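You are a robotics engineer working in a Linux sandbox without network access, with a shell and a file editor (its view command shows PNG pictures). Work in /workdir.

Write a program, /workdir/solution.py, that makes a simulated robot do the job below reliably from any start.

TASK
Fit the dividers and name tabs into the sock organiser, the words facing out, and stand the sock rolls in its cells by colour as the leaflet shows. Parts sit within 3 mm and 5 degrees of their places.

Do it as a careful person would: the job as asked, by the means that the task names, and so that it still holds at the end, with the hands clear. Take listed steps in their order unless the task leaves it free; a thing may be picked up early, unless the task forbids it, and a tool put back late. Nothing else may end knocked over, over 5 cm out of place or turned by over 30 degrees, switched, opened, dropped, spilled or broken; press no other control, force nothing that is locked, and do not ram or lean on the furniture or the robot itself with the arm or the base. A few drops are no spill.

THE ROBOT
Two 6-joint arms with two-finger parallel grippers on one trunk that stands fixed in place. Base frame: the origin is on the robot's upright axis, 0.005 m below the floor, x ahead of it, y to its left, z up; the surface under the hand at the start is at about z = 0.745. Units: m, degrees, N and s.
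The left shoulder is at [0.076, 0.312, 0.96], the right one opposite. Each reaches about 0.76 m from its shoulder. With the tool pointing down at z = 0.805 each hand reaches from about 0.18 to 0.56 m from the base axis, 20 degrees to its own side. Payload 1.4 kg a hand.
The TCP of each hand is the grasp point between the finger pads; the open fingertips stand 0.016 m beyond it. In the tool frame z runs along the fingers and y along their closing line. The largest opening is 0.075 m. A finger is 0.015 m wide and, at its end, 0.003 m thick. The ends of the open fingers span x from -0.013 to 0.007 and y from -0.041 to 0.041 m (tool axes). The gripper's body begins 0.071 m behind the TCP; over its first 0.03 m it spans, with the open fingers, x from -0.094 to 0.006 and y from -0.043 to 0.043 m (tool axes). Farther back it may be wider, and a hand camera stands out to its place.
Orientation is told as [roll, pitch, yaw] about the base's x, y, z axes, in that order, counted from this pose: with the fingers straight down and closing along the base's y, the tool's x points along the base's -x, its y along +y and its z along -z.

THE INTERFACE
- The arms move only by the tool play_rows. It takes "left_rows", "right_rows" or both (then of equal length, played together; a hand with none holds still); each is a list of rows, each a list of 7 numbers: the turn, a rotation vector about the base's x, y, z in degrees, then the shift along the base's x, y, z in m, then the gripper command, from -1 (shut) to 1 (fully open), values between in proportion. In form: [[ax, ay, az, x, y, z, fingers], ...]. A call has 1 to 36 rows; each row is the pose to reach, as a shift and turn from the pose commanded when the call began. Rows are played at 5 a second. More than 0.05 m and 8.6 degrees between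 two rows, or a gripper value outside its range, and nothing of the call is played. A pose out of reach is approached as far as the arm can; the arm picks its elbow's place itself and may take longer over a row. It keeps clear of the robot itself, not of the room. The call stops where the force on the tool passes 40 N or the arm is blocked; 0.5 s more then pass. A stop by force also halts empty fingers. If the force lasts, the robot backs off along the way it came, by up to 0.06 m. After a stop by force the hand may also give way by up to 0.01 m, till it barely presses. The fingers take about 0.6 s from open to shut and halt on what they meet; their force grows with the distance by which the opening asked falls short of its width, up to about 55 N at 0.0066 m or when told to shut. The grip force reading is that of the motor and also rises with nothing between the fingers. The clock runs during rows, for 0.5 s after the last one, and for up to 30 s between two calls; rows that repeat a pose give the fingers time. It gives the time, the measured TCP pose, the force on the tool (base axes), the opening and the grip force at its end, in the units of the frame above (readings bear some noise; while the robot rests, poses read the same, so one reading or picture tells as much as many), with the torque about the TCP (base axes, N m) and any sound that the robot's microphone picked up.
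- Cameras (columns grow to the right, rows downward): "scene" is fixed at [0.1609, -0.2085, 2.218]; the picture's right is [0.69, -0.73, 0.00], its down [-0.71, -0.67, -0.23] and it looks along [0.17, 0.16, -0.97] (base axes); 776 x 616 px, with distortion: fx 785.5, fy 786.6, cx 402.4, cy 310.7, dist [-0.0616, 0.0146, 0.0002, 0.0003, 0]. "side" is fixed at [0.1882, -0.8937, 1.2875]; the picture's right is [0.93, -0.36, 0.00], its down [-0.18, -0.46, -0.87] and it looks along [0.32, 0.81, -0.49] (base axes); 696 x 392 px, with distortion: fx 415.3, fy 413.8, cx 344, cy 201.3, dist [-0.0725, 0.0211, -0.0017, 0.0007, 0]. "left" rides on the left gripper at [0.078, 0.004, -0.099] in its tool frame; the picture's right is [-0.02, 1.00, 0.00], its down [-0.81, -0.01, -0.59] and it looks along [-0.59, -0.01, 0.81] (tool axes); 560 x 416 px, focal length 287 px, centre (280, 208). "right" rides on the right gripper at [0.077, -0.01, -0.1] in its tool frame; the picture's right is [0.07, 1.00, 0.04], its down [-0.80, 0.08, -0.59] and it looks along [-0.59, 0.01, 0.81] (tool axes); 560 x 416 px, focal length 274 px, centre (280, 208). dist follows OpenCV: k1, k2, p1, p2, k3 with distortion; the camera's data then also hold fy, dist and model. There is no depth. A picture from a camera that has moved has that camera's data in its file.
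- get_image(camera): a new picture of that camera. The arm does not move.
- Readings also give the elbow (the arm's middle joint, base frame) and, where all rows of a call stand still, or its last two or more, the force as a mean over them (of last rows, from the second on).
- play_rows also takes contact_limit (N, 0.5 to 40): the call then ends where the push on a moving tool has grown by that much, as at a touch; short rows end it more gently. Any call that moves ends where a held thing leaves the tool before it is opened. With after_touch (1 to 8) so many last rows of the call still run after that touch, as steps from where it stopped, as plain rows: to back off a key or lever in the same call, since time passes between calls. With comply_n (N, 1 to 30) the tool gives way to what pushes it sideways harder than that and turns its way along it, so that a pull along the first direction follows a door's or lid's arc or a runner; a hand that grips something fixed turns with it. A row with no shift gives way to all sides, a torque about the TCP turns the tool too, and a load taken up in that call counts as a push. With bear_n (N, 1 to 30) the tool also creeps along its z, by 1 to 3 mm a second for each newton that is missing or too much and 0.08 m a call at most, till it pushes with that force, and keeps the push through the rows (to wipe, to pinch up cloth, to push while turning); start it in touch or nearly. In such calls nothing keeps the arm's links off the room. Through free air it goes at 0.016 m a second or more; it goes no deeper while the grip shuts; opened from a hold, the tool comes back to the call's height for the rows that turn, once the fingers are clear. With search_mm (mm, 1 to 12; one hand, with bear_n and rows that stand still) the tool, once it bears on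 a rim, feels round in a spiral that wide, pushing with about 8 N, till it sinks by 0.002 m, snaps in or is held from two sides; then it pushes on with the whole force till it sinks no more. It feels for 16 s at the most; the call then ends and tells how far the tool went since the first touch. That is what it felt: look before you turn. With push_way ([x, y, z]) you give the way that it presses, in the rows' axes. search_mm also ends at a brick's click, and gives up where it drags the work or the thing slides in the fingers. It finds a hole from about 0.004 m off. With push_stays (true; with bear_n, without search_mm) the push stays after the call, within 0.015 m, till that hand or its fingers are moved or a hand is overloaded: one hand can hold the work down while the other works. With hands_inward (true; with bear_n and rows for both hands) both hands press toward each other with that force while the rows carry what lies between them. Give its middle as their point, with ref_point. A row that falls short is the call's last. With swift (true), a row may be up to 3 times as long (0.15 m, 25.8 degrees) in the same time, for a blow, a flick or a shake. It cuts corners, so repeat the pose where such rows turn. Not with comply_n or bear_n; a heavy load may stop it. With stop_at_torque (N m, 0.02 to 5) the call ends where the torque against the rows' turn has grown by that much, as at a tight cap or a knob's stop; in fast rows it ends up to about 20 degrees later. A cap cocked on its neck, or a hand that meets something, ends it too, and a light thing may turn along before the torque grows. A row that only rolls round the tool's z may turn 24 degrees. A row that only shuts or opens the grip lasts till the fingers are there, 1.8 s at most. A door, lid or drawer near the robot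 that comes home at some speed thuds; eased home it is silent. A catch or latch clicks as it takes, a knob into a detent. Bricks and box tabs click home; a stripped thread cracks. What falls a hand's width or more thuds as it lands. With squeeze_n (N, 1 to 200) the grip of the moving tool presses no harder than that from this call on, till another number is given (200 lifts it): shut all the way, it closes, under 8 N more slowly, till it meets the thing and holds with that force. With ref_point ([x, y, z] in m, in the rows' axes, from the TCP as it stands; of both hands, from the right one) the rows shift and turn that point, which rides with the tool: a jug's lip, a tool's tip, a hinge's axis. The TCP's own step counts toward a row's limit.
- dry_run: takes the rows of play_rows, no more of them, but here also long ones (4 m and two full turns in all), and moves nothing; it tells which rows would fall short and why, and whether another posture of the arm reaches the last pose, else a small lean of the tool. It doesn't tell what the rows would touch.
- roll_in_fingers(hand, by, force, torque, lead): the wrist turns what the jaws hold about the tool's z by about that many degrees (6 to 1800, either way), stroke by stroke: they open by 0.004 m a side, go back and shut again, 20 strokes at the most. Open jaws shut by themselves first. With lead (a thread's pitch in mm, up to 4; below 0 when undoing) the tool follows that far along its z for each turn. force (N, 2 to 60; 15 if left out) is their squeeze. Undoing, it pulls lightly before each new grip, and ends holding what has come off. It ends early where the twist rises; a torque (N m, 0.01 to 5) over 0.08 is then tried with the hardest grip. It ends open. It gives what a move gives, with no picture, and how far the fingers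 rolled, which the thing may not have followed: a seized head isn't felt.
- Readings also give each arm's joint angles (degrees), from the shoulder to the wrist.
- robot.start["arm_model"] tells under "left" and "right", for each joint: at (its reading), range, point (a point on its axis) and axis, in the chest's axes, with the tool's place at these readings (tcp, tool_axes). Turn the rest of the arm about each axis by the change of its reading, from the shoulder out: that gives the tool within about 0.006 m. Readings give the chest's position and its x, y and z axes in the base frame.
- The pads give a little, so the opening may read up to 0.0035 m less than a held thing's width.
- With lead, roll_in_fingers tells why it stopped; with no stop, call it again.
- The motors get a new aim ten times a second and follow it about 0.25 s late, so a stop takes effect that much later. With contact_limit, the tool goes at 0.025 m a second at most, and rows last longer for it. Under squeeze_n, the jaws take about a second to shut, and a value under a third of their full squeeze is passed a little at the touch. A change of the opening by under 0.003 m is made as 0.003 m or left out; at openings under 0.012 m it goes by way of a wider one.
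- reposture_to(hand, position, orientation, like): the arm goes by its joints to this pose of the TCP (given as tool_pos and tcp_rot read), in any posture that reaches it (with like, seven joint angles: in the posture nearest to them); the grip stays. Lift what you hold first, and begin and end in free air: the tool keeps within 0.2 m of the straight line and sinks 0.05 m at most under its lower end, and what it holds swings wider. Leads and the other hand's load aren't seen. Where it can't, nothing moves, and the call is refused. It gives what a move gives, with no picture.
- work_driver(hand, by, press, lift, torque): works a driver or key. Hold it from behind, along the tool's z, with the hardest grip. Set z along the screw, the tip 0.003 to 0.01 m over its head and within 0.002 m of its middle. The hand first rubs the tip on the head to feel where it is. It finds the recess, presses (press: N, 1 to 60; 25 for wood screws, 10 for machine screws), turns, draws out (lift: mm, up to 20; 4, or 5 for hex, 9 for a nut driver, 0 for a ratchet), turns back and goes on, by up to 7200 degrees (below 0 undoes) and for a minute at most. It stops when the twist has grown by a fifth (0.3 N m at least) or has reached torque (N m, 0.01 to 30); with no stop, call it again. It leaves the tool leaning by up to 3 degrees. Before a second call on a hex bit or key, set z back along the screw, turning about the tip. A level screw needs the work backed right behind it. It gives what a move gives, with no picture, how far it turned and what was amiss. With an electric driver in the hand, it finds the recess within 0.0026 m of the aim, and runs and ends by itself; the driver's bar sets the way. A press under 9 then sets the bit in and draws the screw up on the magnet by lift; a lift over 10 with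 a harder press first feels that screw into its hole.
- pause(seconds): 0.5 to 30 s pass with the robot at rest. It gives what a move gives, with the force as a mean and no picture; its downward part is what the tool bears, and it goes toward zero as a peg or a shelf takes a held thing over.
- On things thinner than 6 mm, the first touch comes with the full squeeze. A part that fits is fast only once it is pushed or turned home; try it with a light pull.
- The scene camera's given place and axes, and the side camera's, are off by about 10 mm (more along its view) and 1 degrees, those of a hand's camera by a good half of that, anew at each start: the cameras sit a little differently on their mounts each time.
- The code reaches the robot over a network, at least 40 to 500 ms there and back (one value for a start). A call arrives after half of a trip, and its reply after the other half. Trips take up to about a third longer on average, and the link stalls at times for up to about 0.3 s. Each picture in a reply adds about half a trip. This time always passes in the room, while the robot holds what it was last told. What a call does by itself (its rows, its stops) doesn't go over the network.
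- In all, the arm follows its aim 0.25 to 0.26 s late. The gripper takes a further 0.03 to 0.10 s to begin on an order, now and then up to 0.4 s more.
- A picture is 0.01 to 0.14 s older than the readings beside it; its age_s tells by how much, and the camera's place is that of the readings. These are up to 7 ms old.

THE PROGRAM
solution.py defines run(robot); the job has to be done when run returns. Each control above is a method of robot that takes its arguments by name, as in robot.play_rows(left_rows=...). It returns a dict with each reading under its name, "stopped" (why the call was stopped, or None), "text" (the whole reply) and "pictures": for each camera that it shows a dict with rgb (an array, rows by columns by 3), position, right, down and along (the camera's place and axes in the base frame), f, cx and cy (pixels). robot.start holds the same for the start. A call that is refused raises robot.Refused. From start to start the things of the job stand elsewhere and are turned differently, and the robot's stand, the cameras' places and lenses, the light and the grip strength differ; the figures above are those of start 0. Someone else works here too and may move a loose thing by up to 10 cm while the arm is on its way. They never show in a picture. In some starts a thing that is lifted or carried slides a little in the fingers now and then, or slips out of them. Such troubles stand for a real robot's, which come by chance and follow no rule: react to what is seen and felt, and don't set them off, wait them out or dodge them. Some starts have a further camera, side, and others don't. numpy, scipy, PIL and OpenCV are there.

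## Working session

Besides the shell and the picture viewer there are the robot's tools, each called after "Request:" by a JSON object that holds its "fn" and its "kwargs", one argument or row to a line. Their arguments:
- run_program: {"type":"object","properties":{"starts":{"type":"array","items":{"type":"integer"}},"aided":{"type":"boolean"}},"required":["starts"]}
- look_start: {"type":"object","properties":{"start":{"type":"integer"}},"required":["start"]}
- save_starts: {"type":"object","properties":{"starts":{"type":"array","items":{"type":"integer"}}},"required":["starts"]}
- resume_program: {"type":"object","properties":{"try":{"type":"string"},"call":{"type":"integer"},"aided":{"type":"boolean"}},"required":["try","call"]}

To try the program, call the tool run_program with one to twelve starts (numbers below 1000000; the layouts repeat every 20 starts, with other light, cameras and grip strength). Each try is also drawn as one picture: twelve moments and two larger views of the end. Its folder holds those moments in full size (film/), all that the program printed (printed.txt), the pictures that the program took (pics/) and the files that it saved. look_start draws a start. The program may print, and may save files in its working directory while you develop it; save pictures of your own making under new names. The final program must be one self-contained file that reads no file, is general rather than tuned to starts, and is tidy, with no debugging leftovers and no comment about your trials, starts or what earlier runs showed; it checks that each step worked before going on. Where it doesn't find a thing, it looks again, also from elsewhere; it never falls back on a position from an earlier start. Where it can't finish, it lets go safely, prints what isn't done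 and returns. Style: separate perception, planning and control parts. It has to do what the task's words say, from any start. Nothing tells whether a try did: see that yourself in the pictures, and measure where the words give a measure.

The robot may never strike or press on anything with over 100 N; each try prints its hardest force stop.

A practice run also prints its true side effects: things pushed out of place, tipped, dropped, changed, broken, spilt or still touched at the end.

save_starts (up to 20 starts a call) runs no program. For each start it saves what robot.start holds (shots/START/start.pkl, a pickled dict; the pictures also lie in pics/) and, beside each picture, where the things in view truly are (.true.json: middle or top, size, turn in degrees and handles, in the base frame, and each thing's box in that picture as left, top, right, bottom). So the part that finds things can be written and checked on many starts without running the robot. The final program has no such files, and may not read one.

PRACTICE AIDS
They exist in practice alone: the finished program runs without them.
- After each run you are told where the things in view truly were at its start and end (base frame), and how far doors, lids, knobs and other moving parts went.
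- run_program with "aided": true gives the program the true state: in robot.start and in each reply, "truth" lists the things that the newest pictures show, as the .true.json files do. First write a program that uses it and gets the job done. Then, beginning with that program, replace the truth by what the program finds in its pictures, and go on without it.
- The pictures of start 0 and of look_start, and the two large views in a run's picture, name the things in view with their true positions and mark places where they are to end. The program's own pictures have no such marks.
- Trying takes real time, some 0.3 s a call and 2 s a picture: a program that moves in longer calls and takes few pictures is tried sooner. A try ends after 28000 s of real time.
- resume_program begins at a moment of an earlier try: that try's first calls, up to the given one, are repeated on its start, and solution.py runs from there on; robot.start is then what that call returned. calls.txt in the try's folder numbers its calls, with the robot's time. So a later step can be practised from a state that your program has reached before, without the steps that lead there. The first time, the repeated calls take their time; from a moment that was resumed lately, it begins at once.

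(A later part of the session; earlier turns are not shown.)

```bash
cd /workdir && cat src/n_job.py src/j_goal.py
```

```text
# =============================================================================
# Control: the job
# =============================================================================

class Job:
    """Works through the leaflet. A misplacement of 1 is the task's limit of 3 mm or 5 degrees."""

    TRIES = 12
    LIMIT = 0.95
    PATIENCE = 4000.0

    def __init__(self, robot):
        self.slots = leaflet()
        self.scene = Scene(self.slots)
        self.crew = Crew(robot, self.scene)

    def misplacement(self, part, slot):
        if not part.found or (part.shape, part.colour) != (slot.shape, slot.colour):
            return np.inf
        off = inv(self.scene.organiser.pose @ slot.pose) @ part.pose
        angle = np.arccos(min(abs(off[2, 2]), 1)) if part.shape is ROLL else gap(handling(part.shape).twins, off)[1].min()
        return max(np.linalg.norm(off[:3, 3]) / (3 * MM), angle / (5 * DEG))

    def shortfall(self, slot):
        return min(self.misplacement(part, slot) for part in self.scene.parts)

    def loose_parts(self, slot):
        """The parts that are found and don't fill any other slot."""
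        return [part for part in self.scene.parts
                if part.found and all(self.misplacement(part, other) > 3 for other in self.slots if other is not slot)]

    def planner(self, part, *without):
        ground = self.scene.ground(part, *without)
        return Planner(part, {arm: Space(arm.calibration, ground) for arm in self.crew.arms})

    def survey(self):
        for thorough in (False, True, True):
            if self.scene.missing():
                with tolerated():
                    Scout(self.crew).find_missing(thorough)

    def look_again(self, slot):
        """Finds anew the parts that could fill a slot."""
        for part in self.loose_parts(slot):
            part.found = np.isinf(self.misplacement(part, slot))
        self.survey()

    def moves(self, slot, failures):
        """Parts and moves (or None) that lead toward filling a slot, the most useful first; none while a lost part may lie there."""
        goal, loose = Thing("place", slot.shape, self.scene.organiser.pose @ slot.pose), self.loose_parts(slot)
        fitting = [part for part in loose if np.isfinite(self.misplacement(part, slot))]
        if any(covers(goal, part.pose[:3, 3]) for part in self.scene.missing(slot.shape)):
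            return
        for part in loose:
            if any(covers(goal, point) for point in apply(part.pose, part.shape.skin(0.004))):
                if part in fitting:
                    fitting = [part]
                else:
                    yield part, self.planner(part).move_aside()
        for planner in sorted(map(self.planner, fitting), key=lambda planner: planner.effort):
            planner.shun(failures)
            yield planner.part, planner.move_to(goal.pose)
        for part, other in itertools.product(fitting, loose):
            if other is not part and gap(part.pose, other.pose)[0] < 0.15 and self.planner(part, other).move_to(goal.pose):
                yield other, self.planner(other).move_aside()

    def fill(self, slot):
        """Brings a part to a slot, and again if it doesn't sit well; less is asked each time that it was set down there."""
        failures, asked, looked_again = [], 0.6, False
        for _ in range(self.TRIES):
            if self.shortfall(slot) < min(asked, self.LIMIT) or self.crew.clock > self.PATIENCE:
                return
            log("==", slot, "t", self.crew.clock, round(self.shortfall(slot), 2), "cpu", round(time.process_time()))
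            part, move = next(((part, move) for part, move in self.moves(slot, failures) if move), (None, None))
            if not move and (looked_again or self.shortfall(slot) < self.LIMIT):
                return
            looked_again = not move
            if looked_again:
                self.look_again(slot)
                continue
            unseen = len(self.scene.missing())
            failures.append(move)
            with tolerated():
                Transfer(self.crew, part, move).run(wary=len(failures) < 3)
                failures.pop()
                asked += 0.1 * covers(self.scene.organiser, move.place[:3, 3])
            if len(self.scene.missing()) > unseen:
                self.survey()

    def inspect(self):
        """Looks once more at all that lies open in the organiser."""
        scout = Scout(self.crew)
        for part in self.scene.contents():
            if not self.is_buried(part.shape):
                views = scout.close_views(part, 2) + [scout.overview]
                trust = track(part, views, self.scene.standing(), LET_GO, enough=0.6)
                part.found = trust > Fit.CLUTTER
                log("inspect", part, len(views), round(trust, 2), round(min(self.misplacement(part, slot) for slot in self.slots), 2), (part.pose[:3, 3] / MM).round(1))
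        self.survey()

    def in_order(self, slots):
        """The leaflet's order. Among the tabs, those that hang on posts go first, so that the others can be regripped there."""
        def delay(slot):
            tab = next(part for part in self.scene.parts if (part.shape, part.colour) == (TAB, slot.colour))
            return tab.pose[0, 3] - is_upright(tab.pose)

        for shape, step in itertools.groupby(slots, key=lambda slot: slot.shape):
            yield from sorted(step, key=delay) if shape is TAB else step

    def work(self):
        self.crew.set_up()
        for arm in self.crew.arms:
            self.crew.calibrate(arm)
        self.survey()
        wanting = self.slots
        for limit in (0.75, self.LIMIT, self.LIMIT):
            for slot in self.in_order(wanting):
                self.fill(slot)
            with tolerated():
                self.inspect()
            wanting = [slot for slot in self.unfilled(limit) if not self.is_buried(slot.shape)]
            if not wanting:
                break

    def unfilled(self, limit=LIMIT):
        return [slot for slot in self.slots if self.shortfall(slot) > limit]

    def is_buried(self, shape):
        """Whether this is the short dividers' shape and a long one already crosses them."""
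        return shape is SHORT_DIVIDER and any(self.shortfall(slot) < 3 for slot in self.slots if slot.shape is LONG_DIVIDER)

    def finish(self):
        for arm in self.crew.arms:
            if arm.calibration:
                with tolerated():
                    if arm.load:
                        self.crew.lay_down(arm)
                    self.crew.park(arm)
        for slot in self.unfilled():
            print(f"Not done: the {slot}.")
        if not self.unfilled():
            print("Done: the dividers, name tabs and sock rolls were all seen in their places.")


def run(robot):
    job = Job(robot)
    try:
        with tolerated():
            job.work()
    finally:
        job.finish()
STOCK = {"short divider": (0, -0.22, 0), "long divider": (0, -0.3, 0), "name tab": (0, -0.41, 0), "sock roll": (0.05, 0.3, 0)}


@dataclass(eq=False)
class Slot:
    """One place that the leaflet shows, in the organiser's frame."""
    kind: str
    shape: Shape
    pose: np.ndarray
    colour: str
    where: str

    def __str__(self):
        return f"{self.colour} {self.kind} {self.where}".strip()


def leaflet():
    """The leaflet's slots in the order of its steps."""
    columns = (("left", PITCH), ("middle", 0.0), ("right", -PITCH))
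    slots = [Slot("short divider", SHORT_DIVIDER, level(x * MM, 0, 0.03, np.pi / 2), "", f"in the {name} grooves")
             for name, x in zip(("far", "middle", "near"), ROW_GAPS[::-1])]
    slots += [Slot("long divider", LONG_DIVIDER, level(0, y * MM, 0.03, 0), "", f"in the {name} grooves")
              for name, y in zip(("left", "right"), COLUMN_GAPS[::-1])]
    slots += [Slot("name tab", TAB, level(-0.1355, y * MM, 0.0437, -np.pi / 2), colour, f"before the {name} column")
              for colour, (name, y) in zip(("yellow", "orange", "green"), columns)]
    for (name, y), far, near in zip(columns, ("blue", "red", "teal"), ("yellow", "white", "pink")):
        slots += [Slot("sock roll", ROLL, level((1.5 - row) * PITCH * MM, y * MM, 0.039, 0), colour,
                       f"in row {row + 1} of the {name} column") for row, colour in enumerate((far, far, near, near))]
    return slots


def holders(shape):
    """The poses in which a part hangs on one of the tray's posts or stands in one of its racks."""
    perches = [level(x * MM, y * MM, 0.0174, s * np.pi / 2) for x, y in POSTS for s in (-1, 1)]
    return {TAB: perches, ROLL: []}.get(shape, [level(0, y * MM, 0.022, 0) for y in RACKS])


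class Scene:
    """What is known of the things on the table. A part that isn't found has the pose near which it is expected.

    upsets counts how often the tray or the organiser has been found moved.
    """

    def __init__(self, slots):
        self.tray, self.organiser = Thing("tray", TRAY, pose()), Thing("organiser", ORGANISER, pose())
        self.parts = [Thing(slot.kind, slot.shape, pose(STOCK[slot.kind]), slot.colour, found=False) for slot in slots]
        self.upsets = 0
        self._ground, self._hunch = (None, None), self.organiser.pose

    def standing(self, *but):
        return [thing for thing in [self.tray, self.organiser] + self.parts if thing.found and thing not in but]

    def missing(self, *shapes):
        return [part for part in self.parts if not part.found and (not shapes or part.shape in shapes)]

    def contents(self):
        return [part for part in self.parts if part.found and covers(self.organiser, part.pose[:3, 3])]

    def ground(self, *but):
        things = self.standing(*but)
        state = np.array([thing.pose for thing in things]).tobytes()
        if self._ground[0] != state:
            self._ground = (state, Ground(things))
        return self._ground[1]

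    def move_organiser(self, seen):
        """Takes in a sighting of the organiser, which carries its contents along. A small shift has to be seen several times."""
        hunch = blend(self._hunch, seen, 1 if ORGANISER.travel(self._hunch, seen) > 3 * MM else 0.25)
        self._hunch = place = level(*hunch[:2, 3], 0, heading(hunch))
        if ORGANISER.travel(self.organiser.pose, place) > 1.2 * MM:
            log("!! organiser moved", between(self.organiser.pose, place) / np.repeat([MM, DEG], 3))
            for part in self.contents():
                part.pose = place @ inv(self.organiser.pose) @ part.pose
            self.organiser.pose = place
            self.upsets += 1

    def change_frame(self, change):
        """Goes over to the frame of a tray that has been moved; only what lies beside it gets a new pose."""
        for part in self.parts:
            if not covers(self.tray, part.pose[:3, 3]):
                part.pose = change @ part.pose
        self.upsets += 1

    def strike_off(self, parts, views):
        """Counts those of the parts as missing that some close views show gone from their places outside the organiser; gives them."""
        gone = [part for part in parts if part.found and part not in self.contents()
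                and is_gone(part, [view for view in views if gap(view.pose, part.pose)[0] < 0.32], self.standing())]
        for part in gone:
            log("!! gone", part, (part.pose[:3, 3] / MM).round())
            part.found = False
        return gone
```

```bash
cd /workdir && grep -v '^$' runs/022_start173/printed.txt | awk '/== red sock roll.*t 146/{p=1} /== red sock roll.*t 159/{p=0} p' | cut -c1-170; cat zoom.py | head -30
```

```text
== red sock roll in row 2 of the middle column t 1461.8 21.69 cpu 240
plan red sock roll 1.93 floor 2.17 left hand [ 54. 238.  30.] [34.  0. 39.] costs [0.21 0.41] open [70. 64.] tilt [31. 29.] drop 0
      look 233 left 0.78 301 [  0.84 258.91   0.55  42.14] [-0.29  1.    0.25 -0.03 -0.01 -0.04]
      track 0 2.6 0.63 [ 0.58 75.07] [-0.21  1.44 -0.17 -0.11 -0.03  0.06]
      track 1 2.4 0.67 [ 0.65 93.61] [-0.16  0.34 -0.17 -2.59  0.3   0.14]
   settle 1 [ 0.8 -0. ] [1.  0.3 0.9]
   stage [0.2 0.6] [-0.2, -0.2, 1.4]
   stage [0.5 1.3] [-0.5, -0.5, 0.6]
   settle 3 [0.3 0.8] [1.1 0.1 0.2]
   shut 0.0495 16.5 [1.6 1. ]
      look 234 left 0.6 624 [  0.73 319.85   0.5  304.36] [-0.22 -0.66 -0.21 -0.05 -0.01 -0.02]
      track 0 2.4 0.63 [ 0.53 82.65  0.31  1.56] [-0.74 -0.23  2.09  0.03  0.89  0.01]
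      track 1 3.2 0.68 [  0.67 121.07   0.45   2.26] [-1.49 -0.21  1.75 -0.54  9.02 -0.29]
   load True [ 1.26  0.4  -1.77  0.51 -8.97  0.3 ] 0.0494
   leave [ 0.23 11.42 70.    0.  ]
   settle 2 [0.8 0.9] [0.9 0.2 0.5]
      look 236 left 0.58 715 [  0.59 347.82   0.57 366.89] [ 0.48 -0.6   0.38 -0.14 -0.11  0.04]
      track 0 3.9 0.67 [  0.64 113.84   0.     0.  ] [-0.87 -0.27  0.39 -0.24 -0.75 -0.12]
      track 1 2.6 0.67 [  0.64 114.37   0.     0.  ] [-1.01 -0.32  0.68 -0.82 -0.98 -0.34]
   load True [ 0.87  0.01 -0.81  0.18  0.87  0.01] 0.0494
   leave [ 0.24  2.08 70.    0.  ]
   settle 3 [ 0.4 -0.9] [0.6 0.2 0.6]
   stage [ 0.6 -0.8] [-4.9, 6.1, 0.3]
   stage [1.8 1.3] [-0.8, 1.8, 0.3]
   stage [ 1.7 -3.1] [-6.5, 8.2, -0.2]
   stage [ 0.7 -1.5] [2.0, -3.5, 0.5]
   stage [ 0.3 -1.5] [-6.7, 7.4, -0.3]
   stage [ 0.7 -0.2] [-0.7, 0.5, -0.6]
   settle 0 [ 0.7 -0.2] [0.6 0.2 0.6]
      look 238 left 0.6 630 [  0.61 239.6    0.6  390.81] [ 0.24 -1.28  0.11 -0.14 -0.08 -0.02]
      track 0 2.3 0.62 [ 0.54 78.46  0.    0.  ] [-4.83 -5.72 -0.08  0.07 -0.02  0.  ]
      track 1 2.0 0.68 [ 0.61 95.25  0.    0.  ] [-3.28 -2.51  0.05  7.12 -3.68  0.35]
   placed True [-4.83 -5.72 -0.08  0.07 -0.02  0.  ]
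== red sock roll in row 2 of the middle column t 1520.8 2.5 cpu 244
plan red sock roll 2.35 floor 3.56 left hand [29. -6. 39.] [34.  0. 39.] costs [0.63 0.41] open [59. 64.] tilt [30. 29.] drop 0
      look 240 left 0.58 537 [  0.73 232.41   0.51 304.82] [ 0.27 -0.25  0.23 -0.07 -0.12  0.03]
      track 0 2.9 0.66 [ 0.6  78.63] [-0.1   0.08 -0.25  0.07 -0.05 -0.01]
      track 1 2.4 0.7 [ 0.66 88.07] [ 0.79  0.98 -0.48  2.03 -2.15  0.66]
   settle 3 [0.8 0.7] [0.1 0.6 0.2]
   stage [0.2 1.6] [1.1, -1.5, 2.0]
   stage [0.6 0.6] [-0.2, 1.1, 0.8]
   settle 0 [0.6 0.6] [0.1 0.6 0.2]
   shut 0.0495 16.4 [0.8 0.2]
      look 241 left 0.6 586 [  0.71 273.28   0.52 313.05] [ 0.49 -0.01  0.06 -0.07 -0.06  0.06]
      track 0 2.8 0.6 [ 0.54 84.8   0.44  2.22] [-0.93  0.27  0.34 -0.07  0.92 -0.03]
      track 1 3.0 0.67 [  0.67 116.95   0.42   1.69] [-3.65 -0.62  2.17 -0.2   7.15 -0.17]
   load True [ 4.    0.3  -1.64  0.19 -7.09  0.09] 0.0495
   leave [ 0.24  8.18 70.    0.  ]
   settle 3 [ 0.6 -0.7] [0.5 0.2 0.7]
      look 243 left 0.61 746 [  0.63 373.66   0.59 372.77] [ 0.59 -0.48 -0.28 -0.13 -0.1   0.05]
      track 0 4.0 0.65 [  0.65 114.21   0.     0.  ] [ 0.06 -0.4   0.01 -0.13  0.13 -0.06]
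      track 1 2.8 0.66 [  0.67 111.79   0.     0.  ] [-0.02 -0.41  0.73  0.25 -2.05  0.05]
   load True [-0.37  0.01  0.07  0.08 -0.02 -0.04] 0.0495
   leave [ 0.24  0.42 70.    0.  ]
   settle 0 [ 1.  -0.7] [0.5 0.2 0.7]
   stage [1.4 1. ] [0.8, -0.9, 0.8]
   stage [ 0.7 -0.5] [3.0, -1.6, -0.4]
   stage [1.2 0.8] [-0.3, 0.6, 1.4]
   stage [ 0.4 -0.6] [1.1, -1.4, -0.4]
   stage [ 0.3 -0. ] [-0.3, -0.1, 0.1]
   stage [ 0.4 -0.7] [3.2, -3.7, -0.2]
   settle 0 [ 0.4 -0.7] [0.5 0.2 0.7]
      look 245 left 0.62 617 [  0.68 240.11   0.59 376.83] [ 0.42 -0.54  0.2  -0.15 -0.13  0.01]
      track 0 2.3 0.61 [ 0.54 80.04  0.    0.  ] [-4.57 -5.27 -0.08  0.07  0.01  0.03]
      track 1 1.2 0.65 [ 0.61 89.24  0.    0.  ] [-5.2  -5.38 -4.43  0.82 -1.12  0.41]
   placed True [-4.57 -5.27 -0.08  0.07  0.01  0.03]
== red sock roll in row 2 of the middle column t 1556.2 2.33 cpu 248
plan red sock roll 2.35 floor 3.56 left hand [29. -5. 39.] [34.  0. 39.] costs [0.63 0.41] open [59. 64.] tilt [30. 29.] drop 0
      look 247 left 0.59 538 [  0.73 229.65   0.52 307.9 ] [-0.02 -0.7  -0.83 -0.03  0.03  0.02]
      track 0 2.9 0.66 [ 0.6  77.65] [-0.27  0.08 -0.19  0.07 -0.06 -0.03]
      track 1 2.3 0.69 [ 0.65 86.98] [ 0.63  0.89 -0.46  2.1  -2.16 -1.84]
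   settle 1 [0.9 1.6] [0.4 0.3 0.4]
   stage [1.4 2.3] [2.1, -2.6, 0.5]
   stage [1.2 1.7] [4.3, -5.3, -0.5]
   stage [1.  1.3] [5.6, -5.1, 0.1]
   settle 2 [ 0.8 -0.4] [ 0.6 -0.   0.7]
   shut 0.0495 16.4 [0.5 0.4]
      look 248 left 0.59 583 [  0.7  275.19   0.51 307.79] [ 0.37  0.18  0.5  -0.06 -0.08  0.07]
      track 0 2.6 0.6 [ 0.55 86.49  0.3   1.2 ] [-1.39  0.06  0.5  -0.09  0.63 -0.07]
      track 1 2.9 0.68 [  0.67 118.26   0.35   1.38] [-4.15 -0.63  1.9  -0.27  7.03 -0.22]
   load True [ 4.88  0.51 -1.47  0.25 -6.97  0.12] 0.0495
   leave [ 0.24  8.04 70.    0.  ]
   settle 2 [ 0.9 -0. ] [ 0.4  0.5 -0.2]
      look 250 left 0.6 733 [  0.61 360.56   0.59 372.1 ] [ 0.16 -0.55  0.55 -0.12 -0.11  0.01]
      track 0 4.0 0.66 [  0.65 113.25   0.     0.  ] [ 0.47 -0.28 -0.13 -0.13  0.08 -0.05]
      track 1 2.6 0.66 [  0.65 114.31   0.     0.  ] [ 0.63 -0.31 -0.42 -0.42  0.12 -0.15]
   load True [-0.38  0.33 -0.44  0.05  0.02 -0.03] 0.0495
   leave [ 0.24  0.69 70.    0.  ]
   settle 0 [0.3 0.1] [ 0.4  0.5 -0.2]
   stage [2.3 3.6] [3.7, -3.8, 0.9]
   stage [ 0.9 -0.5] [0.5, -1.8, 0.6]
   stage [0.3 0.5] [-0.4, 0.4, 0.1]
   stage [ 0.7 -0.3] [3.8, -4.8, 1.1]
   stage [ 0.5 -1.2] [0.2, -0.2, -0.1]
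   stage [ 1. -2.] [2.0, -2.4, 1.2]
   settle 3 [ 1.4 -2. ] [ 1.1 -0.1  1.4]
      look 252 left 0.61 632 [  0.61 246.36   0.61 385.77] [ 0.12 -0.97  0.38 -0.1  -0.07 -0.01]
      track 0 2.3 0.6 [ 0.54 79.21  0.    0.  ] [-4.93 -5.75 -0.06  0.09 -0.01  0.06]
      track 1 1.3 0.66 [ 0.62 90.21  0.    0.  ] [-5.59 -5.69 -3.8   0.95 -1.11  2.77]
   placed True [-4.93 -5.75 -0.06  0.09 -0.01  0.06]
# zoom.py RUN mm out n[:x,y,z | :side] ...   crop around the tool of a side (default: the picture's own) or a point; parts of the NEXT entry are drawn with suffix +
from lib1 import *
import sys
L=runlog(sys.argv[1]+'/');mm=float(sys.argv[2]);out=int(sys.argv[3]);ims=[];at=None
for a in sys.argv[4:]:
    n,_,w=a.partition(':');d=n.count('+');n=int(n.strip('+'));e=L[n];v=mkview(e);at=w or at or e['side']
    p=np.array(eval(at))*MM if ',' in at else apply([x for x in L[:n+1] if x.get('side')==at][-1]['tool'],(0,0,.012))
    P=parts(L[n+d-1]) if d else [];B=[BASE[0],Thing('o',ORGANISER,e['org'])]
    im=cropdraw(v,p,P,B+P,mm,out);cv2.putText(im,a[:8],(3,14),0,.5,(255,255,0));ims.append(im)
save('a.png',grid(ims,min(len(ims),1400//out)))
```

```bash
cd /workdir && python3 zoom.py 022_start173 140 340 233:54,238,40 233+:54,238,40 234:left 236 238:34,0,55 238+ 239 239+ 245 246 393 394 && grep -v '^$' runs/022_start173/printed.txt | awk '/^inspect/{print}' | cut -c1-170
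```

```text
inspect long divider 1 0.81 0.64 [-1.9 33.9 30. ]
inspect long divider 3 0.66 0.6 [ -1.8 -33.4  30.2]
inspect yellow name tab 3 0.69 0.6 [-136.2   68.6   44.2]
inspect green name tab 4 0.63 0.24 [-135.8  -66.5   44.1]
inspect orange name tab 3 0.67 0.41 [-136.2    1.    43.8]
inspect yellow sock roll 3 0.59 0.44 [-34.8  67.2  39.1]
inspect red sock roll 3 0.62 5.05 [32.5 -1.4 46. ]
inspect teal sock roll 3 0.64 0.47 [ 33.7 -68.4  38.7]
inspect teal sock roll 3 0.64 0.29 [101.2 -67.6  38.9]
inspect yellow sock roll 3 0.66 0.28 [-101.3   66.9   39.3]
inspect pink sock roll 4 0.64 0.31 [-34.3 -66.5  38.9]
inspect blue sock roll 3 0.67 4.26 [103.5  66.   44.8]
inspect red sock roll 4 0.64 1.08 [97.6 -1.4 38.8]
inspect pink sock roll 4 0.58 0.4 [-99.3 -67.1  38.9]
inspect blue sock roll 3 0.59 0.28 [34.2 67.4 39.2]
inspect white sock roll 4 0.6 0.4 [-100.     1.1   39. ]
inspect white sock roll 5 0.62 0.17 [-33.6   0.5  39.1]
inspect long divider 2 0.64 0.39 [-1.  34.1 30.1]
inspect long divider 2 0.74 0.47 [ -1.3 -33.   29.9]
inspect yellow name tab 3 0.7 0.49 [-135.5   69.2   44.4]
inspect green name tab 3 0.58 0.21 [-135.8  -65.7   44.1]
inspect orange name tab 3 0.7 0.49 [-136.     2.2   44. ]
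inspect yellow sock roll 3 0.59 0.2 [-33.5  67.7  39.3]
inspect red sock roll 4 0.61 0.18 [33.6 -0.1 38.8]
inspect teal sock roll 4 0.64 0.56 [ 33.3 -68.3  38.7]
inspect teal sock roll 3 0.6 0.37 [100.7 -68.   39.1]
inspect yellow sock roll 3 0.59 0.25 [-100.4   67.4   39.4]
inspect pink sock roll 5 0.6 0.17 [-34.  -66.5  38.9]
inspect blue sock roll 3 0.61 0.5 [101.1  65.6  38.8]
inspect red sock roll 4 0.59 0.16 [100.9   0.5  38.8]
inspect pink sock roll 4 0.57 0.26 [-99.8 -66.2  39.3]
inspect blue sock roll 4 0.6 0.35 [33.1 67.  39.4]
inspect white sock roll 3 0.62 0.45 [-99.3   1.8  39.1]
inspect white sock roll 5 0.6 0.32 [-33.8   0.1  39.7]
```

View /workdir/v/a.png

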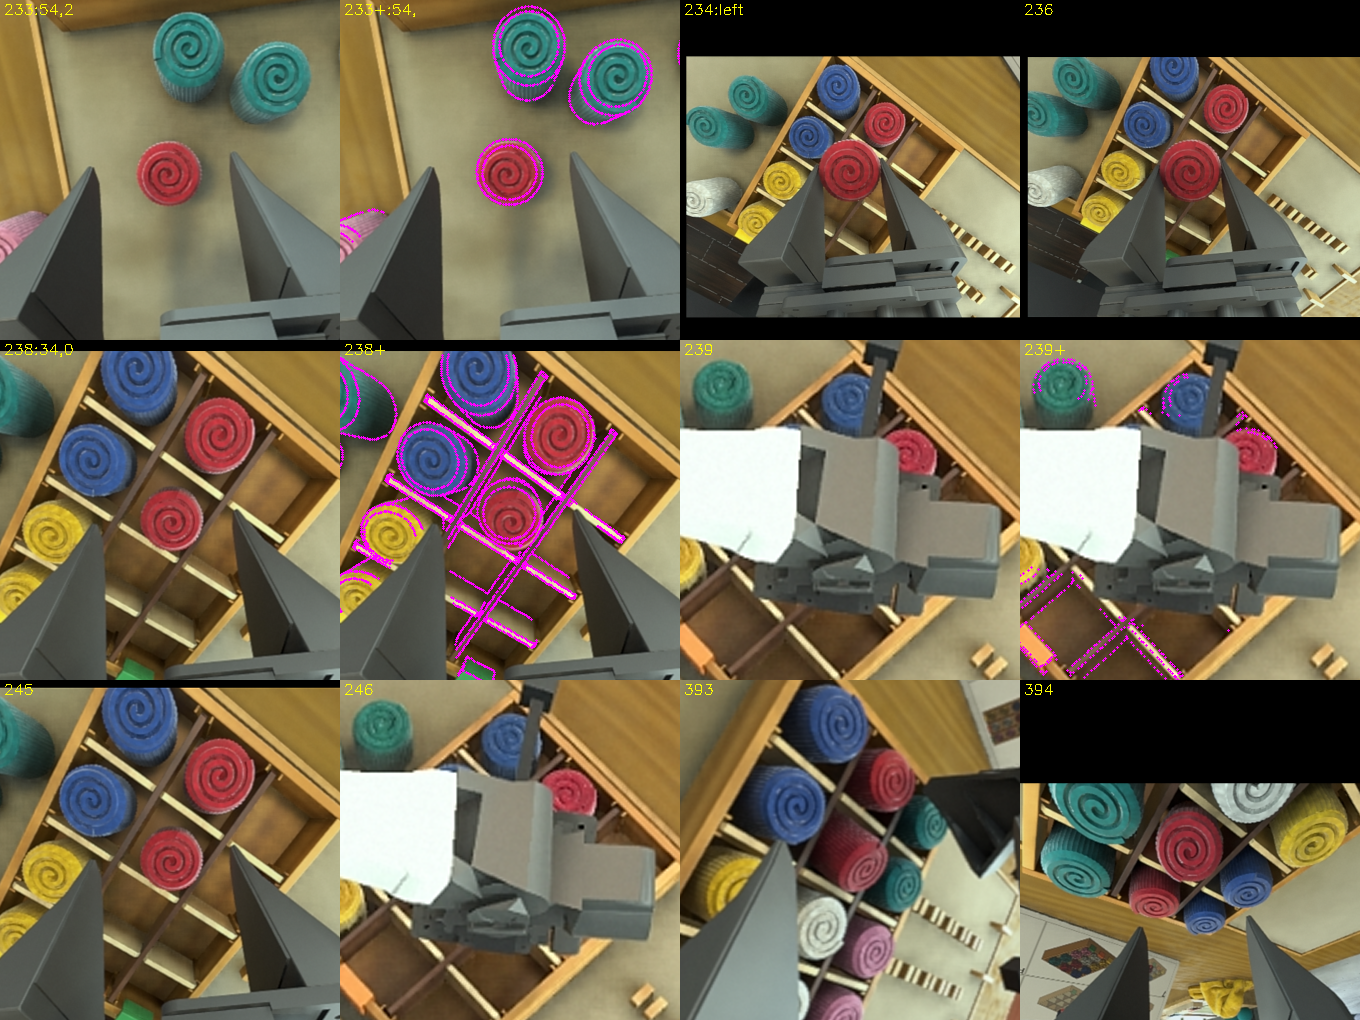

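```bash
cd /workdir && grep -v '^$' runs/022_start173/printed.txt | awk '/== white sock roll.*t 19/{p=1} /^inspect/{p=0} p' | grep -E '^==|look|placed|load|!!|Setb' | awk '/look/{printf "%s%s ",$2,substr($3,1,1);next}{print substr($0,1,130)}'
```

```text
== white sock roll in row 3 of the middle column t 1924.1 60.14 cpu 283
317l 318l 319r    load True [-0.07  0.66  1.49  0.55  0.2   0.05] 0.0498
320l 321r    load True [ 0.5  -0.36 -0.11  0.26  0.12 -0.03] 0.0498
322l 323r    placed True [-0.2   0.61  0.27 -0.09  0.02  0.08]
== white sock roll in row 4 of the middle column t 1973.1 22.27 cpu 287
324l Setback: the white sock roll has shifted.
== white sock roll in row 4 of the middle column t 1983.0 22.27 cpu 289
325l 326l    load True [ 0.22  0.23 -1.37 -0.38  1.06  0.56] 0.0502
328l    load True [-1.85 -0.92 -3.31 -0.16  1.08  0.39] 0.0502
330l    placed True [-0.47  1.04  1.18  3.73  0.89  0.14]
== white sock roll in row 4 of the middle column t 2034.0 0.77 cpu 293
332r 333r 334l    load True [ 1.72  0.6  -1.22 -0.77 -1.33 -0.1 ] 0.0501
335r 336l    load True [ 0.32  0.2  -1.29 -0.01 -0.3  -0.07] 0.0501
337r 338l    placed True [ 0.44  0.88 -0.02 -0.01  0.1  -0.06]
== teal sock roll in row 1 of the right column t 2085.6 77.22 cpu 298
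339l 340l 341r    load True [ 0.39 -0.67  1.26  0.36  0.87 -0.17] 0.0497
342l 343r    load True [-0.72 -0.28 -0.03 -0.05  0.19  0.09] 0.0497
344l 345r    placed True [ 0.91 -0.44 -0.06  0.16  0.05 -0.  ]
== teal sock roll in row 2 of the right column t 2136.7 22.64 cpu 302
346l Setback: the teal sock roll has shifted.
== teal sock roll in row 2 of the right column t 2149.1 22.64 cpu 303
347l !! stopped in row 5 (left hand): the held thing left the tool; the commanded pose is now the measured one [] [[ -4.  43.  -5. -38.
!! resync [-0.04 -0.07 -0.12  0.28 -0.   -0.1 ] t: 2171.1
Setback: the left hand was stopped: stopped in row 5 (left hand): the held thing left the tool; the commanded pose is now the meas
!! slipped teal sock roll 0.0 [ 34. 155. 133.]
Setback: the teal sock roll has left the fingers.
349l 350l == teal sock roll in row 2 of the right column t 2198.6 22.64 cpu 308
351r 352r 353l    load True [ 0.39  0.72  0.7  -0.77  0.86  1.04] 0.0501
354r 355l    load True [ 0.16  0.34  0.18 -0.3   0.44  0.45] 0.0501
356r 357l    placed True [-0.03 -1.28 -0.25  0.    0.2   0.04]
== pink sock roll in row 3 of the right column t 2270.5 132.4 cpu 312
358l 359l 360r    load True [-1.42  0.38 -0.43  0.59  0.74  0.05] 0.0497
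361l 362r    load True [-0.57  0.72 -0.69  0.38  0.48 -0.03] 0.0497
363l 364r    placed True [-0.83  0.14 -0.09 -0.01 -0.07  0.06]
== pink sock roll in row 4 of the right column t 2320.1 22.06 cpu 317
365l 366l 367r    load True [ -9.13  -0.66 -13.07  -0.01   3.58   0.08] 0.0493
368l 369r    load True [ 0.09  0.51  0.16 -0.09 -0.19 -0.01] 0.0493
370l 371r    placed True [ 1.15 -0.34  0.01  0.12  0.17  0.1 ]
373l 374l 
```

```bash
cd /workdir && python3 zoom.py 022_start173 130 280 322:60,30,70 326 330 333 338 340 344 353 356 359 363 366 370 376 378
```

```text
(no output)
```

View /workdir/v/a.png

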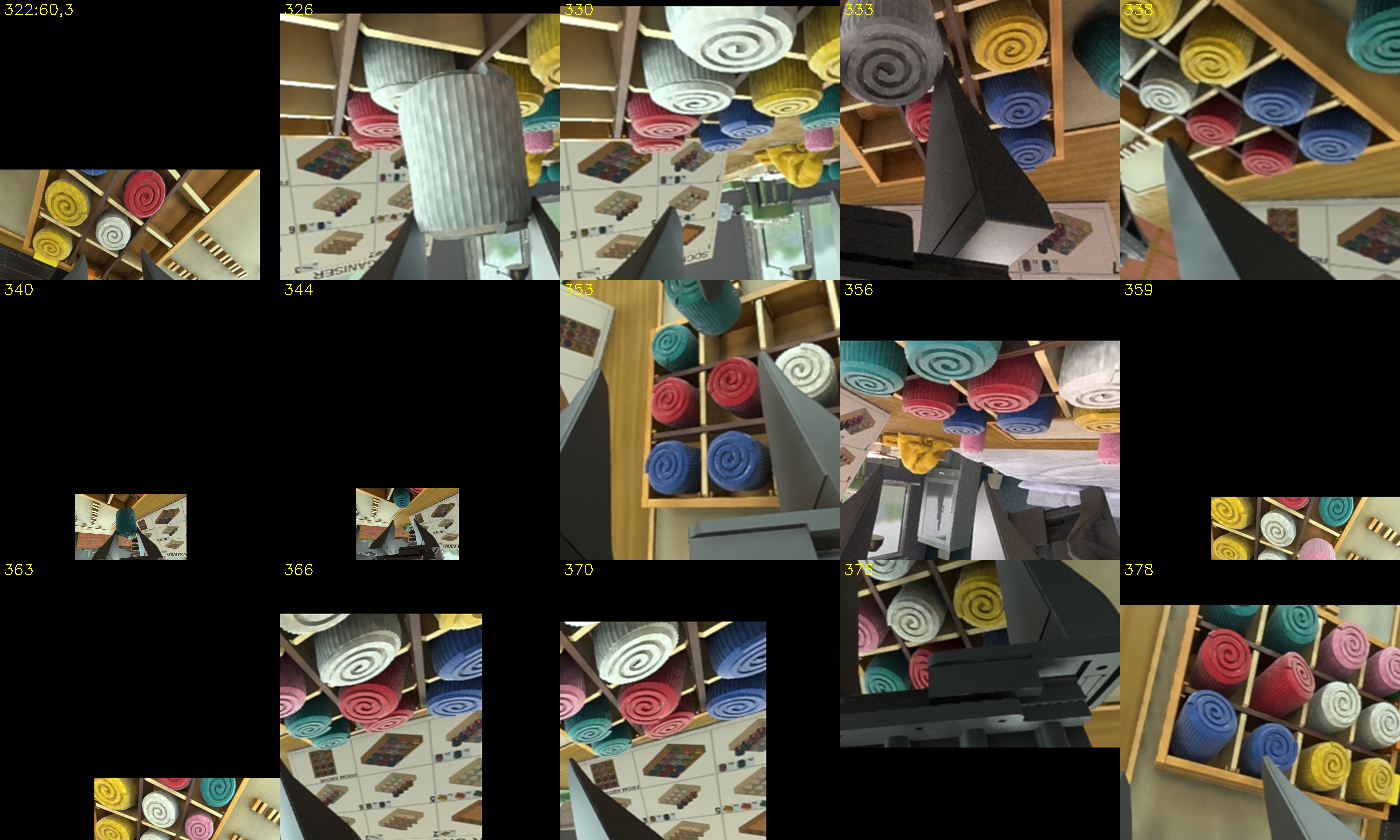

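```bash
cd /workdir && cat src/h_space.py src/l_crew.py
```

```text
# =============================================================================
# Planning: free space, routes and places to look from
# =============================================================================

class Ground:
    """For every height, how far each spot is sideways from the things that stand higher."""

    CELL = 1.5 * MM
    CORNER, CELLS = np.array([-0.3, -0.66]), np.array([480, 880])

    def __init__(self, things):
        self.heights = np.full(self.CELLS, TABLE, np.float32)
        for thing in things:
            for piece, planes in zip(thing.shape.pieces, thing.shape.planes):
                self._raise(apply(thing.pose, piece), planes @ inv(thing.pose))

    def _raise(self, corners, planes):
        low, high = self.cell(corners.min(axis=0)), self.cell(corners.max(axis=0))
        window = tuple(slice(a, b + 1) for a, b in zip(low, high))
        spots = np.moveaxis(np.mgrid[window], 0, -1) * self.CELL + self.CORNER
        slack = 0.5 * self.CELL * np.hypot(planes[:, 0], planes[:, 1])
        upward = planes[:, 2] >= 0
        at = (slack - spots @ planes[:, :2].T - planes[:, 3]) / (planes[:, 2] + np.where(upward, 1e-6, -1e-6))
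        top, bottom = at[..., upward].min(axis=-1), at[..., ~upward].max(axis=-1)
        self.heights[window] = np.maximum(self.heights[window], np.where(top >= bottom, top, TABLE))

    def cell(self, points):
        index = np.clip(np.rint((points[..., :2] - self.CORNER) / self.CELL), 0, self.CELLS - 1).astype(int)
        return index[..., 0], index[..., 1]

    def height(self, points):
        return self.heights[self.cell(points)]

    def _layers(self):
        levels = np.rint(self.heights / MM)
        steps = np.unique(levels)
        layers = [cv2.convertScaleAbs(cv2.distanceTransform((levels < step).astype(np.uint8), cv2.DIST_L2, 5), alpha=4)
                  for step in steps]
        return steps * MM, np.array(layers + [np.full_like(layers[0], 255)])

    def clearance(self, points, headroom):
        """Each point's sideways distance from whatever comes within the headroom below it."""
        steps, layers = self._layers
        return layers[(np.searchsorted(steps, points[..., 2] - headroom), *self.cell(points))] * (self.CELL / 4)

    def open_to(self, eyes, target):
        """Which of the eyes have a free line of sight to a point."""
        along = target + unit(eyes - target)[..., None, :] * np.arange(3, 150, 2)[:, None] * MM
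        return np.all(self.height(along) < along[..., 2], axis=-1)


@functools.cache
def finger_points():
    """Points on both shut fingers, close together near their ends, and the way that each goes as they open."""
    fine, coarse = FINGERS[1].skin(0.004), FINGERS[1].skin(0.009)
    one = np.concatenate([fine[fine[:, 2] > -0.02], coarse[coarse[:, 2] <= -0.02]])
    return np.concatenate([one, one * (1, -1, 1)]), np.repeat([Y / 2, -Y / 2], len(one), axis=0)


def body_points(seat):
    """Points on the palm and the camera, in the tool's axes."""
    housing = lattice([-14, 0, 14], [-14, 0, 14], [-25, -12, 1, 14]) * MM
    return np.concatenate([PALM.skin(0.018), apply(seat, housing), np.linspace((0, 0, -0.12), seat[:3, 3], 8)])


def arm_balls(frames):
    """Centres of balls of 55 mm radius that together cover an arm and its hand."""
    at = [frame[..., :3, 3] for frame in frames]
    forearm, motor = (frames[2] @ (0.06, 0, 0.06, 1))[..., :3], (frames[3] @ (0.07, 0, -0.074, 1))[..., :3]
    links = [np.linspace(a, b, n, axis=-2) for a, b, n in ((at[1], at[2], 6), (forearm, at[3], 5), (at[4], motor, 2))]
    hand = np.array([(-50, 0, -150), (55, 0, -110), (-70, 25, -75), (-70, -25, -75), (-10, 25, -35), (-10, -25, -35)]) * MM
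    return np.concatenate(links + [carried(frames[6], hand)], axis=-2)


def to_shelf(points):
    """How far points in the base frame are from the shelf that carries the arms."""
    low, high = SHELF.bounds[0]
    return np.maximum(low - points, points - high).max(axis=-1)


class Space:
    """The room that one arm has among the things, the robot's shelf and the other arm.

    The leaflet and other things stand beyond the tray, so the tool passes FRONT only straight toward a part.
    Parts may be unfound or moved, so hands cruise above the height of the tallest.
    """

    LEAST_ROOM = 2.5 * DEG
    FRONT = 0.2

    def __init__(self, calibration, ground, others=np.zeros((0, 3))):
        self.calibration, self.ground, self.others = calibration, ground, cKDTree(others)
        self.cruise = 0.078 + 2.5 * calibration.doubt

    def finger_clearance(self, tools, opening, headroom=1.5 * MM):
        shut, outward = finger_points()
        return self.ground.clearance(carried(tools, shut + np.multiply.outer(opening, outward)), headroom).min(axis=-1)

    def body_clearance(self, tools, headroom=1.5 * MM):
        """The palm's and the camera's least distance from anything, less an allowance for their rough shapes."""
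        points = carried(tools, body_points(self.calibration.seat))
        by_base = apply(inv(self.calibration.base), points)
        to_stem = np.hypot(*np.moveaxis(by_base[..., :2] - self.calibration.kinematics.foot[:2], -1, 0)) - 0.06
        to_front = np.maximum(tools[..., 0, 3:], self.FRONT + 0.02) + 0.05 - points[..., 0]
        around = [self.ground.clearance(points, headroom + 5 * MM), to_shelf(by_base) - 6 * MM, to_stem - 6 * MM, to_front]
        return np.min(around, axis=(0, -1)) - 4 * MM

    def arm_clearance(self, q, load=np.zeros((0, 3))):
        """The least distance of this arm, and of its load's points, from the other arm."""
        frames = self.calibration.frames(q)
        balls = np.concatenate([arm_balls(frames), carried(frames[6], load[::8])], axis=-2)
        return self.others.query(balls)[0].min(axis=-1) - 0.115

    def clearance(self, q, opening, load=np.zeros((0, 3)), headroom=10 * MM):
        tools = self.calibration.tool(q)
        of_load = self.ground.clearance(carried(tools, load), headroom).min(axis=-1, initial=1.0)
        return np.min([self.finger_clearance(tools, opening, headroom), self.body_clearance(tools, headroom), of_load,
                       self.arm_clearance(q, load), self.FRONT + 0.035 - tools[..., 0, 3]], axis=0)

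    def gate(self, tool):
        """The pose from which a tool goes straight out to one beyond the front, or None if there is no need."""
        if tool[0, 3] < self.FRONT + 0.01:
            return None
        inward = (apply(self.calibration.base, self.calibration.kinematics.foot) - tool[:3, 3]) * (1, 1, 0)
        return shifted(tool, inward / inward[0] * (self.FRONT - tool[0, 3]) + 0.015 * Z)

    def lowest(self, tools, load=np.zeros((0, 3))):
        """The height of the lowest point of an open hand and of its load."""
        shut, outward = finger_points()
        points = np.concatenate([(shut + WIDEST * outward)[::9], body_points(self.calibration.seat)[::3], load[::3]])
        return carried(tools, points)[..., 2].min(axis=-1)

    def is_easy(self, q):
        """Which postures keep well away from the joints' limits and from the robot's trunk."""
        kinematics = self.calibration.kinematics
        outward = q[:, 0] * np.sign(kinematics.foot[1])
        over_shelf = np.all(to_shelf(arm_balls(kinematics.frames(q))[:, 6:13]) > 0.04, axis=1)
        return (kinematics.room(q) > self.LEAST_ROOM) & (q[:, 1] > -25 * DEG) & (outward > -78 * DEG) & over_shelf

    def _toll(self, a, b, ends, opening, load):
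        """What it costs that the straight way between two postures is tight or low; less is asked near the route's ends."""
        q = np.linspace(a, b, int(np.abs(b - a).max() / DEG / 1.5) + 2)
        tools = self.calibration.tool(q)
        distances, angles = gap(ends[:, None], tools)
        aside = np.linalg.norm(tools[:, :2, 3] - ends[:, None, :2, 3], axis=-1) + 0.05 * angles
        wanted = np.minimum((self.lowest(ends, load)[:, None] + aside - 0.01).min(axis=0), self.cruise)
        share = np.clip((distances + 0.1 * angles).min(axis=0) / 0.05, 0, 1)
        q, margin = q[share > 0.25], share[share > 0.25] * 0.016
        safety = (self.clearance(q, opening, load, margin[:, None]) / margin).min() if len(q) else 1
        return 6 * max(1 - safety, 0) + 100 * max((wanted - self.lowest(tools, load)).max(), 0) if safety > 0.3 else np.inf

    def _waypoints(self, start, goal):
        lifts = lattice([0, 0.03, 0.07], [0], [0.015, 0.045, 0.09])
        lifted, room = self.calibration.joints(shifted(self.calibration.tool(np.array([start, goal]))[:, None], lifts))
        raises = np.radians([(0, -up, fold, (up - fold) / 2, 0, 0) for up, fold in ((4, 0), (8, 0), (4, -10), (14, 2), (25, 10))])
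        raised = np.linspace(start, goal, 3)[:, None] + raises
        aloft = [q * (1, 0, 0, 0, 0, 1) + np.radians([0, 5, -15, -20, 0, 0]) for q in (start, goal)]
        q = np.concatenate([lifted[room > 0], *raised, aloft, np.linspace(start, goal, 30) + CHANCE.normal(size=(30, 6)) * 15 * DEG])
        return q[self.is_easy(q)]

    def route(self, start, goal, opening, load):
        """Joint vectors that lead freely to the goal, or None. Links between waypoints are checked only as they are needed."""
        if self.arm_clearance(goal, load) < 0:
            return None
        ends, between_them = self.calibration.tool(np.array([start, goal])), self._waypoints(start, goal)
        nodes = np.vstack([start, goal, between_them[self.clearance(between_them, opening, load) > 2 * MM]])
        costs = np.abs(nodes[:, None] - nodes).max(axis=-1) + 0.15
        checked, best = set(), (np.inf, None)
        while len(checked) < (150 if best[1] is None else 25):
            totals, previous = dijkstra(costs, indices=1, return_predecessors=True)
            if totals[0] >= best[0] - 0.1:
                break
            path = [0]
            while path[-1] != 1:
                path.append(previous[path[-1]])
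            for a, b in zip(path, path[1:]):
                if frozenset((a, b)) not in checked:
                    checked.add(frozenset((a, b)))
                    costs[[a, b], [b, a]] += self._toll(nodes[a], nodes[b], ends, opening, load)
            best = min(best, (costs[path[:-1], path[1:]].sum(), nodes[path[1:]]), key=lambda option: option[0])
        return best[1]

    def viewpoints(self, target, distances, count=3000):
        """Postures, and their cameras' poses, that show a point in the free part of the picture."""
        rise, around = np.arcsin(CHANCE.uniform(0.45, 1, count)), CHANCE.uniform(0, 2 * np.pi, count)
        turns = (rot(around[:, None] * Z) @ rot(-(np.pi / 2 + rise)[:, None] * Y)
                 @ rot(CHANCE.uniform(0, 2 * np.pi, (count, 1)) * Z))
        cameras = pose(target - turns[:, :, 2] * CHANCE.uniform(*distances, (count, 1)), turns @ rot(-CHANCE.uniform(14, 22, (count, 1)) * DEG * X))
        tools = cameras @ inv(self.calibration.seat)
        q, room = self.calibration.joints(tools)
        usable = (room > 2 * self.LEAST_ROOM) & self.is_easy(q) & (abs(q[:, 4]) < 55 * DEG) & (self.calibration.stray(q) < MM)
        usable &= (self.lowest(tools) > self.cruise) & self.ground.open_to(cameras[:, :3, 3], target)
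        return q[usable], cameras[usable]

    def first_clear(self, q, opening, margin):
        """The first of the postures that keeps this far from everything."""
        for first in range(0, len(q), 40):
            batch = q[first:first + 40]
            clear = self.clearance(batch, opening, headroom=margin) > margin
            if clear.any():
                return batch[clear.argmax()]
        return None


class Crew:
    """Both arms and the cameras: gets about and looks."""

    PARKED = np.radians([80, 7, 7, -14, 0, 0])

    def __init__(self, robot, scene):
        self.robot, self.scene = robot, scene
        self.arms = [Arm(robot, "left"), Arm(robot, "right")]
        self.fixed_pose = None

    @property
    def clock(self):
        return max(arm.reply["t"] for arm in self.arms)

    def other(self, arm):
        return self.arms[arm is self.arms[0]]

    def space(self, arm):
        other = self.other(arm)
        return Space(arm.calibration, self.scene.ground(arm.load), arm_balls(other.calibration.frames(other.q)))

    def parking(self, arm):
        return self.PARKED * (np.sign(arm.kinematics.foot[1]), 1, 1, 1, 1, 1)

    def travel(self, arm, goal, insist=True):
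        """Brings an arm, and what it holds, through free air to a posture; the other arm makes way if it must."""
        space = self.space(arm)
        gate = space.gate(arm.tool)
        if gate is not None:
            arm.glide(gate)
        load = np.zeros((0, 3)) if arm.load is None else apply(arm.held, arm.load.shape.skin(0.008))
        way = space.route(arm.q, goal, max(arm.grip, arm.opening), load)
        if way is not None:
            arm.run(arm.paced(way))
        elif insist:
            self.park(self.other(arm), insist=False)
            self.travel(arm, goal, insist=False)
        else:
            raise Setback(f"there is no free way for the {arm}")

    def park(self, arm, insist=True):
        if np.abs(arm.q - self.parking(arm)).max() > 2 * DEG:
            self.travel(arm, self.parking(arm), insist)

    def reach(self, arm, tool):
        """Brings a tool through free air to a pose."""
        gate = self.space(arm).gate(tool)
        self.travel(arm, arm.calibration.joints(tool if gate is None else gate)[0])
        if gate is not None:
            arm.glide(tool)

    def take_view(self, arm, target, distances, rating, space=None):
        """Brings a camera to the best rated of the free viewpoints of a target; tells whether there was one."""
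        space = space or self.space(arm)
        q, cameras = space.viewpoints(target, distances)
        apart = np.flatnonzero(space.arm_clearance(q[:600]) > 0.025)[:250]
        if not len(apart):
            return False
        q, cameras = q[apart], cameras[apart]
        order = np.argsort(0.04 * np.abs(q - arm.q).max(axis=1) - rating(q, cameras))
        goal = space.first_clear(q[order], WIDEST, 0.018 + 1.5 * arm.calibration.doubt)
        way = None if goal is None else self.space(arm).route(arm.q, goal, WIDEST, np.zeros((0, 3)))
        if way is not None:
            arm.grip = WIDEST
            arm.run(arm.paced(way))
        return way is not None

    def picture(self, camera):
        return View(self.robot.get_image(camera=camera)["pictures"][camera])

    def overview(self):
        view = self.picture("scene")
        view.pose = self.fixed_pose
        view.blocked = view.silhouette([part for arm in self.arms for part in arm.hand() + arm.links()], 5)
        keep("scene", view, org=self.scene.organiser.pose, parts=[(t.kind, t.colour, t.pose) for t in self.scene.parts if t.found])
        return view

    def take_bearings(self):
        """Gives an overview, and follows the tray and the organiser if it shows that they have been moved."""
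        scene, view = self.scene, self.overview()
        place = find_slid(scene.tray, view, [])
        if TRAY.travel(pose(), place) > 2.5 * MM:
            log("!! tray moved", between(pose(), place) / np.repeat([MM, DEG], 3))
            view.pose = self.fixed_pose = inv(place) @ self.fixed_pose
            for knowledge in [scene] + [arm.calibration for arm in self.arms]:
                knowledge.change_frame(inv(place))
        place = find_slid(scene.organiser, view, scene.standing())
        if ORGANISER.travel(scene.organiser.pose, place) > 3 * MM:
            scene.move_organiser(place)
        return view

    def look(self, arm):
        """A located picture from a hand's camera; the arm's calibration learns from it. A doubtful one is checked by an overview."""
        view, other, scene = self.picture(arm.side), self.other(arm), self.scene
        landmarks, untried = [scene.tray, scene.organiser], len(arm.calibration.pictures) < Calibration.ENOUGH_PICTURES
        arm.note_picture(view)
        view.pose = arm.tool @ arm.calibration.seat
        view.blocked = (view.silhouette(arm.hand(), 4 if len(arm.calibration.pictures) > 4 else 16)
                        | view.silhouette(other.hand(), 4) | view.silhouette(other.links(), 6))
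        for last in (False, False, True):
            for carrier in self.arms:
                if carrier.load:
                    carrier.load.pose = carrier.tool @ carrier.held
            expected, covariance = arm.calibration.camera(arm.q, arm.play)
            view.pose = expected
            fit = locate_hand_camera(view, covariance, landmarks, scene.standing())
            located, upsets = view.pose, scene.upsets
            if not last and (untried or min(map(fit.merit, landmarks)) < -3 or gap(expected, located)[0] > 3 * MM):
                self.take_bearings()
            if not last and scene.upsets == upsets:
                scene.move_organiser(self._organiser_in(view, expected, covariance))
            if scene.upsets == upsets:
                break
        share, count = fit.support()
        log("      look", len(KEPT), arm.side, round(share, 2), round(count), np.array([fit.support(t) for t in scene.standing()[:2]]).ravel(), (between(expected, located) / np.repeat([MM, DEG], 3)).round(2))
        view.pose = expected
        if share > 0.38 and count > 40:
            view.pose = located
            arm.calibration.learn_picture(arm.q, arm.play, located, 6 * fit.covariance[view])
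        keep("look", view, side=arm.side, first=(arm.calibration.first_foot, arm.calibration.first_seat), q=arm.q, play=arm.play, aim=arm.aim, tool=arm.tool, opening=arm.opening, cov=6 * fit.covariance[view], share=share, count=count, org=scene.organiser.pose, parts=[(t.kind, t.colour, t.pose) for t in self.scene.parts if t.found], t=arm.reply['t'])
        return view

    def _organiser_in(self, view, expected, covariance):
        """Where a hand camera's view puts the organiser."""
        scene, before = self.scene, self.scene.organiser.pose
        refine({view: (expected, 4 * covariance), scene.organiser: (before, spread(0.7, 0.7, 0.01, 0.001, 0.001, 0.25))},
               [(view, scene.tray), (view, scene.organiser)], scene.standing(), (3, 1.5), 4)
        place, scene.organiser.pose = scene.organiser.pose, before
        return place

    def set_up(self):
        """Brings the arms out of the fixed cameras' way, and finds the tray and the organiser."""
        for arm in self.arms:
            arm.send(arm.paced(self.parking(arm)))
        for _ in range(4):
            view = self.picture("scene")
            if locate_fixed_camera(view, self.scene.tray) > Fit.CLUTTER:
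                break
        else:
            raise Setback("the tray isn't seen")
        self.fixed_pose = view.pose
        self.scene.move_organiser(find_slid(self.scene.organiser, view, []))
        base = level(0, 0, 0, heading(view.pose @ inv(view.told)))
        base = shifted(base, view.pose[:3, 3] - apply(base, view.told[:3, 3]))
        for arm in self.arms:
            arm.calibration = Calibration(arm.kinematics, base, arm.read_seat)

    def calibrate(self, arm):
        """Learns an arm's true geometry from unlike views of the tray; the first is taken with the tool pointing down."""
        calibration = arm.calibration

        def rating(q, _):
            return 0.08 * calibration.worth(q) if calibration.pictures else -calibration.tool(q)[:, 2, 2]

        for turn in range(20):
            target = np.array([-0.02, np.sign(arm.kinematics.foot[1]) * 0.06 * (turn % 3), 0.075])
            if self.take_view(arm, target, (0.2, 0.3) if len(calibration.pictures) < 2 else (0.14, 0.28), rating):
                self.look(arm)
            if len(calibration.pictures) >= Calibration.ENOUGH_PICTURES:
                return self.park(arm)
        raise Setback(f"the camera of the {arm} doesn't find the tray")

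    def lay_down(self, arm):
        """Lowers a load, turned as it is, onto the lowest spot within reach, and lets it go there."""
        part, space = arm.load, self.space(arm)
        skin = apply(pose(rotation=arm.tool[:3, :3]) @ arm.held, part.shape.skin(0.006))
        points = np.concatenate([skin, finger_points()[0] @ arm.tool[:3, :3].T])
        spots = lattice(np.arange(-0.12, 0.13, 0.02), np.arange(-0.38, 0.39, 0.02), [0.0])
        spots[:, 2] = (space.ground.height(spots[:, None] + points) - points[:, 2]).max(axis=1) + 2 * MM
        tools = pose(spots[np.argsort(spots[:, 2])], arm.tool[:3, :3])
        usable = (arm.calibration.joints(tools)[1] > Space.LEAST_ROOM) & (space.body_clearance(tools) > 0)
        hover = arm.tool
        for tool in tools[usable][:1]:
            with tolerated():
                self.reach(arm, shifted(tool, 0.07 * Z))
                hover = arm.tool
                arm.glide(tool, 0.007)
        arm.load, part.found, part.pose = None, False, pose(arm.tool[:3, 3] * (1, 1, 0))
        arm.set_grip(min(arm.opening + 0.012, WIDEST))
        arm.withdraw(hover)
```

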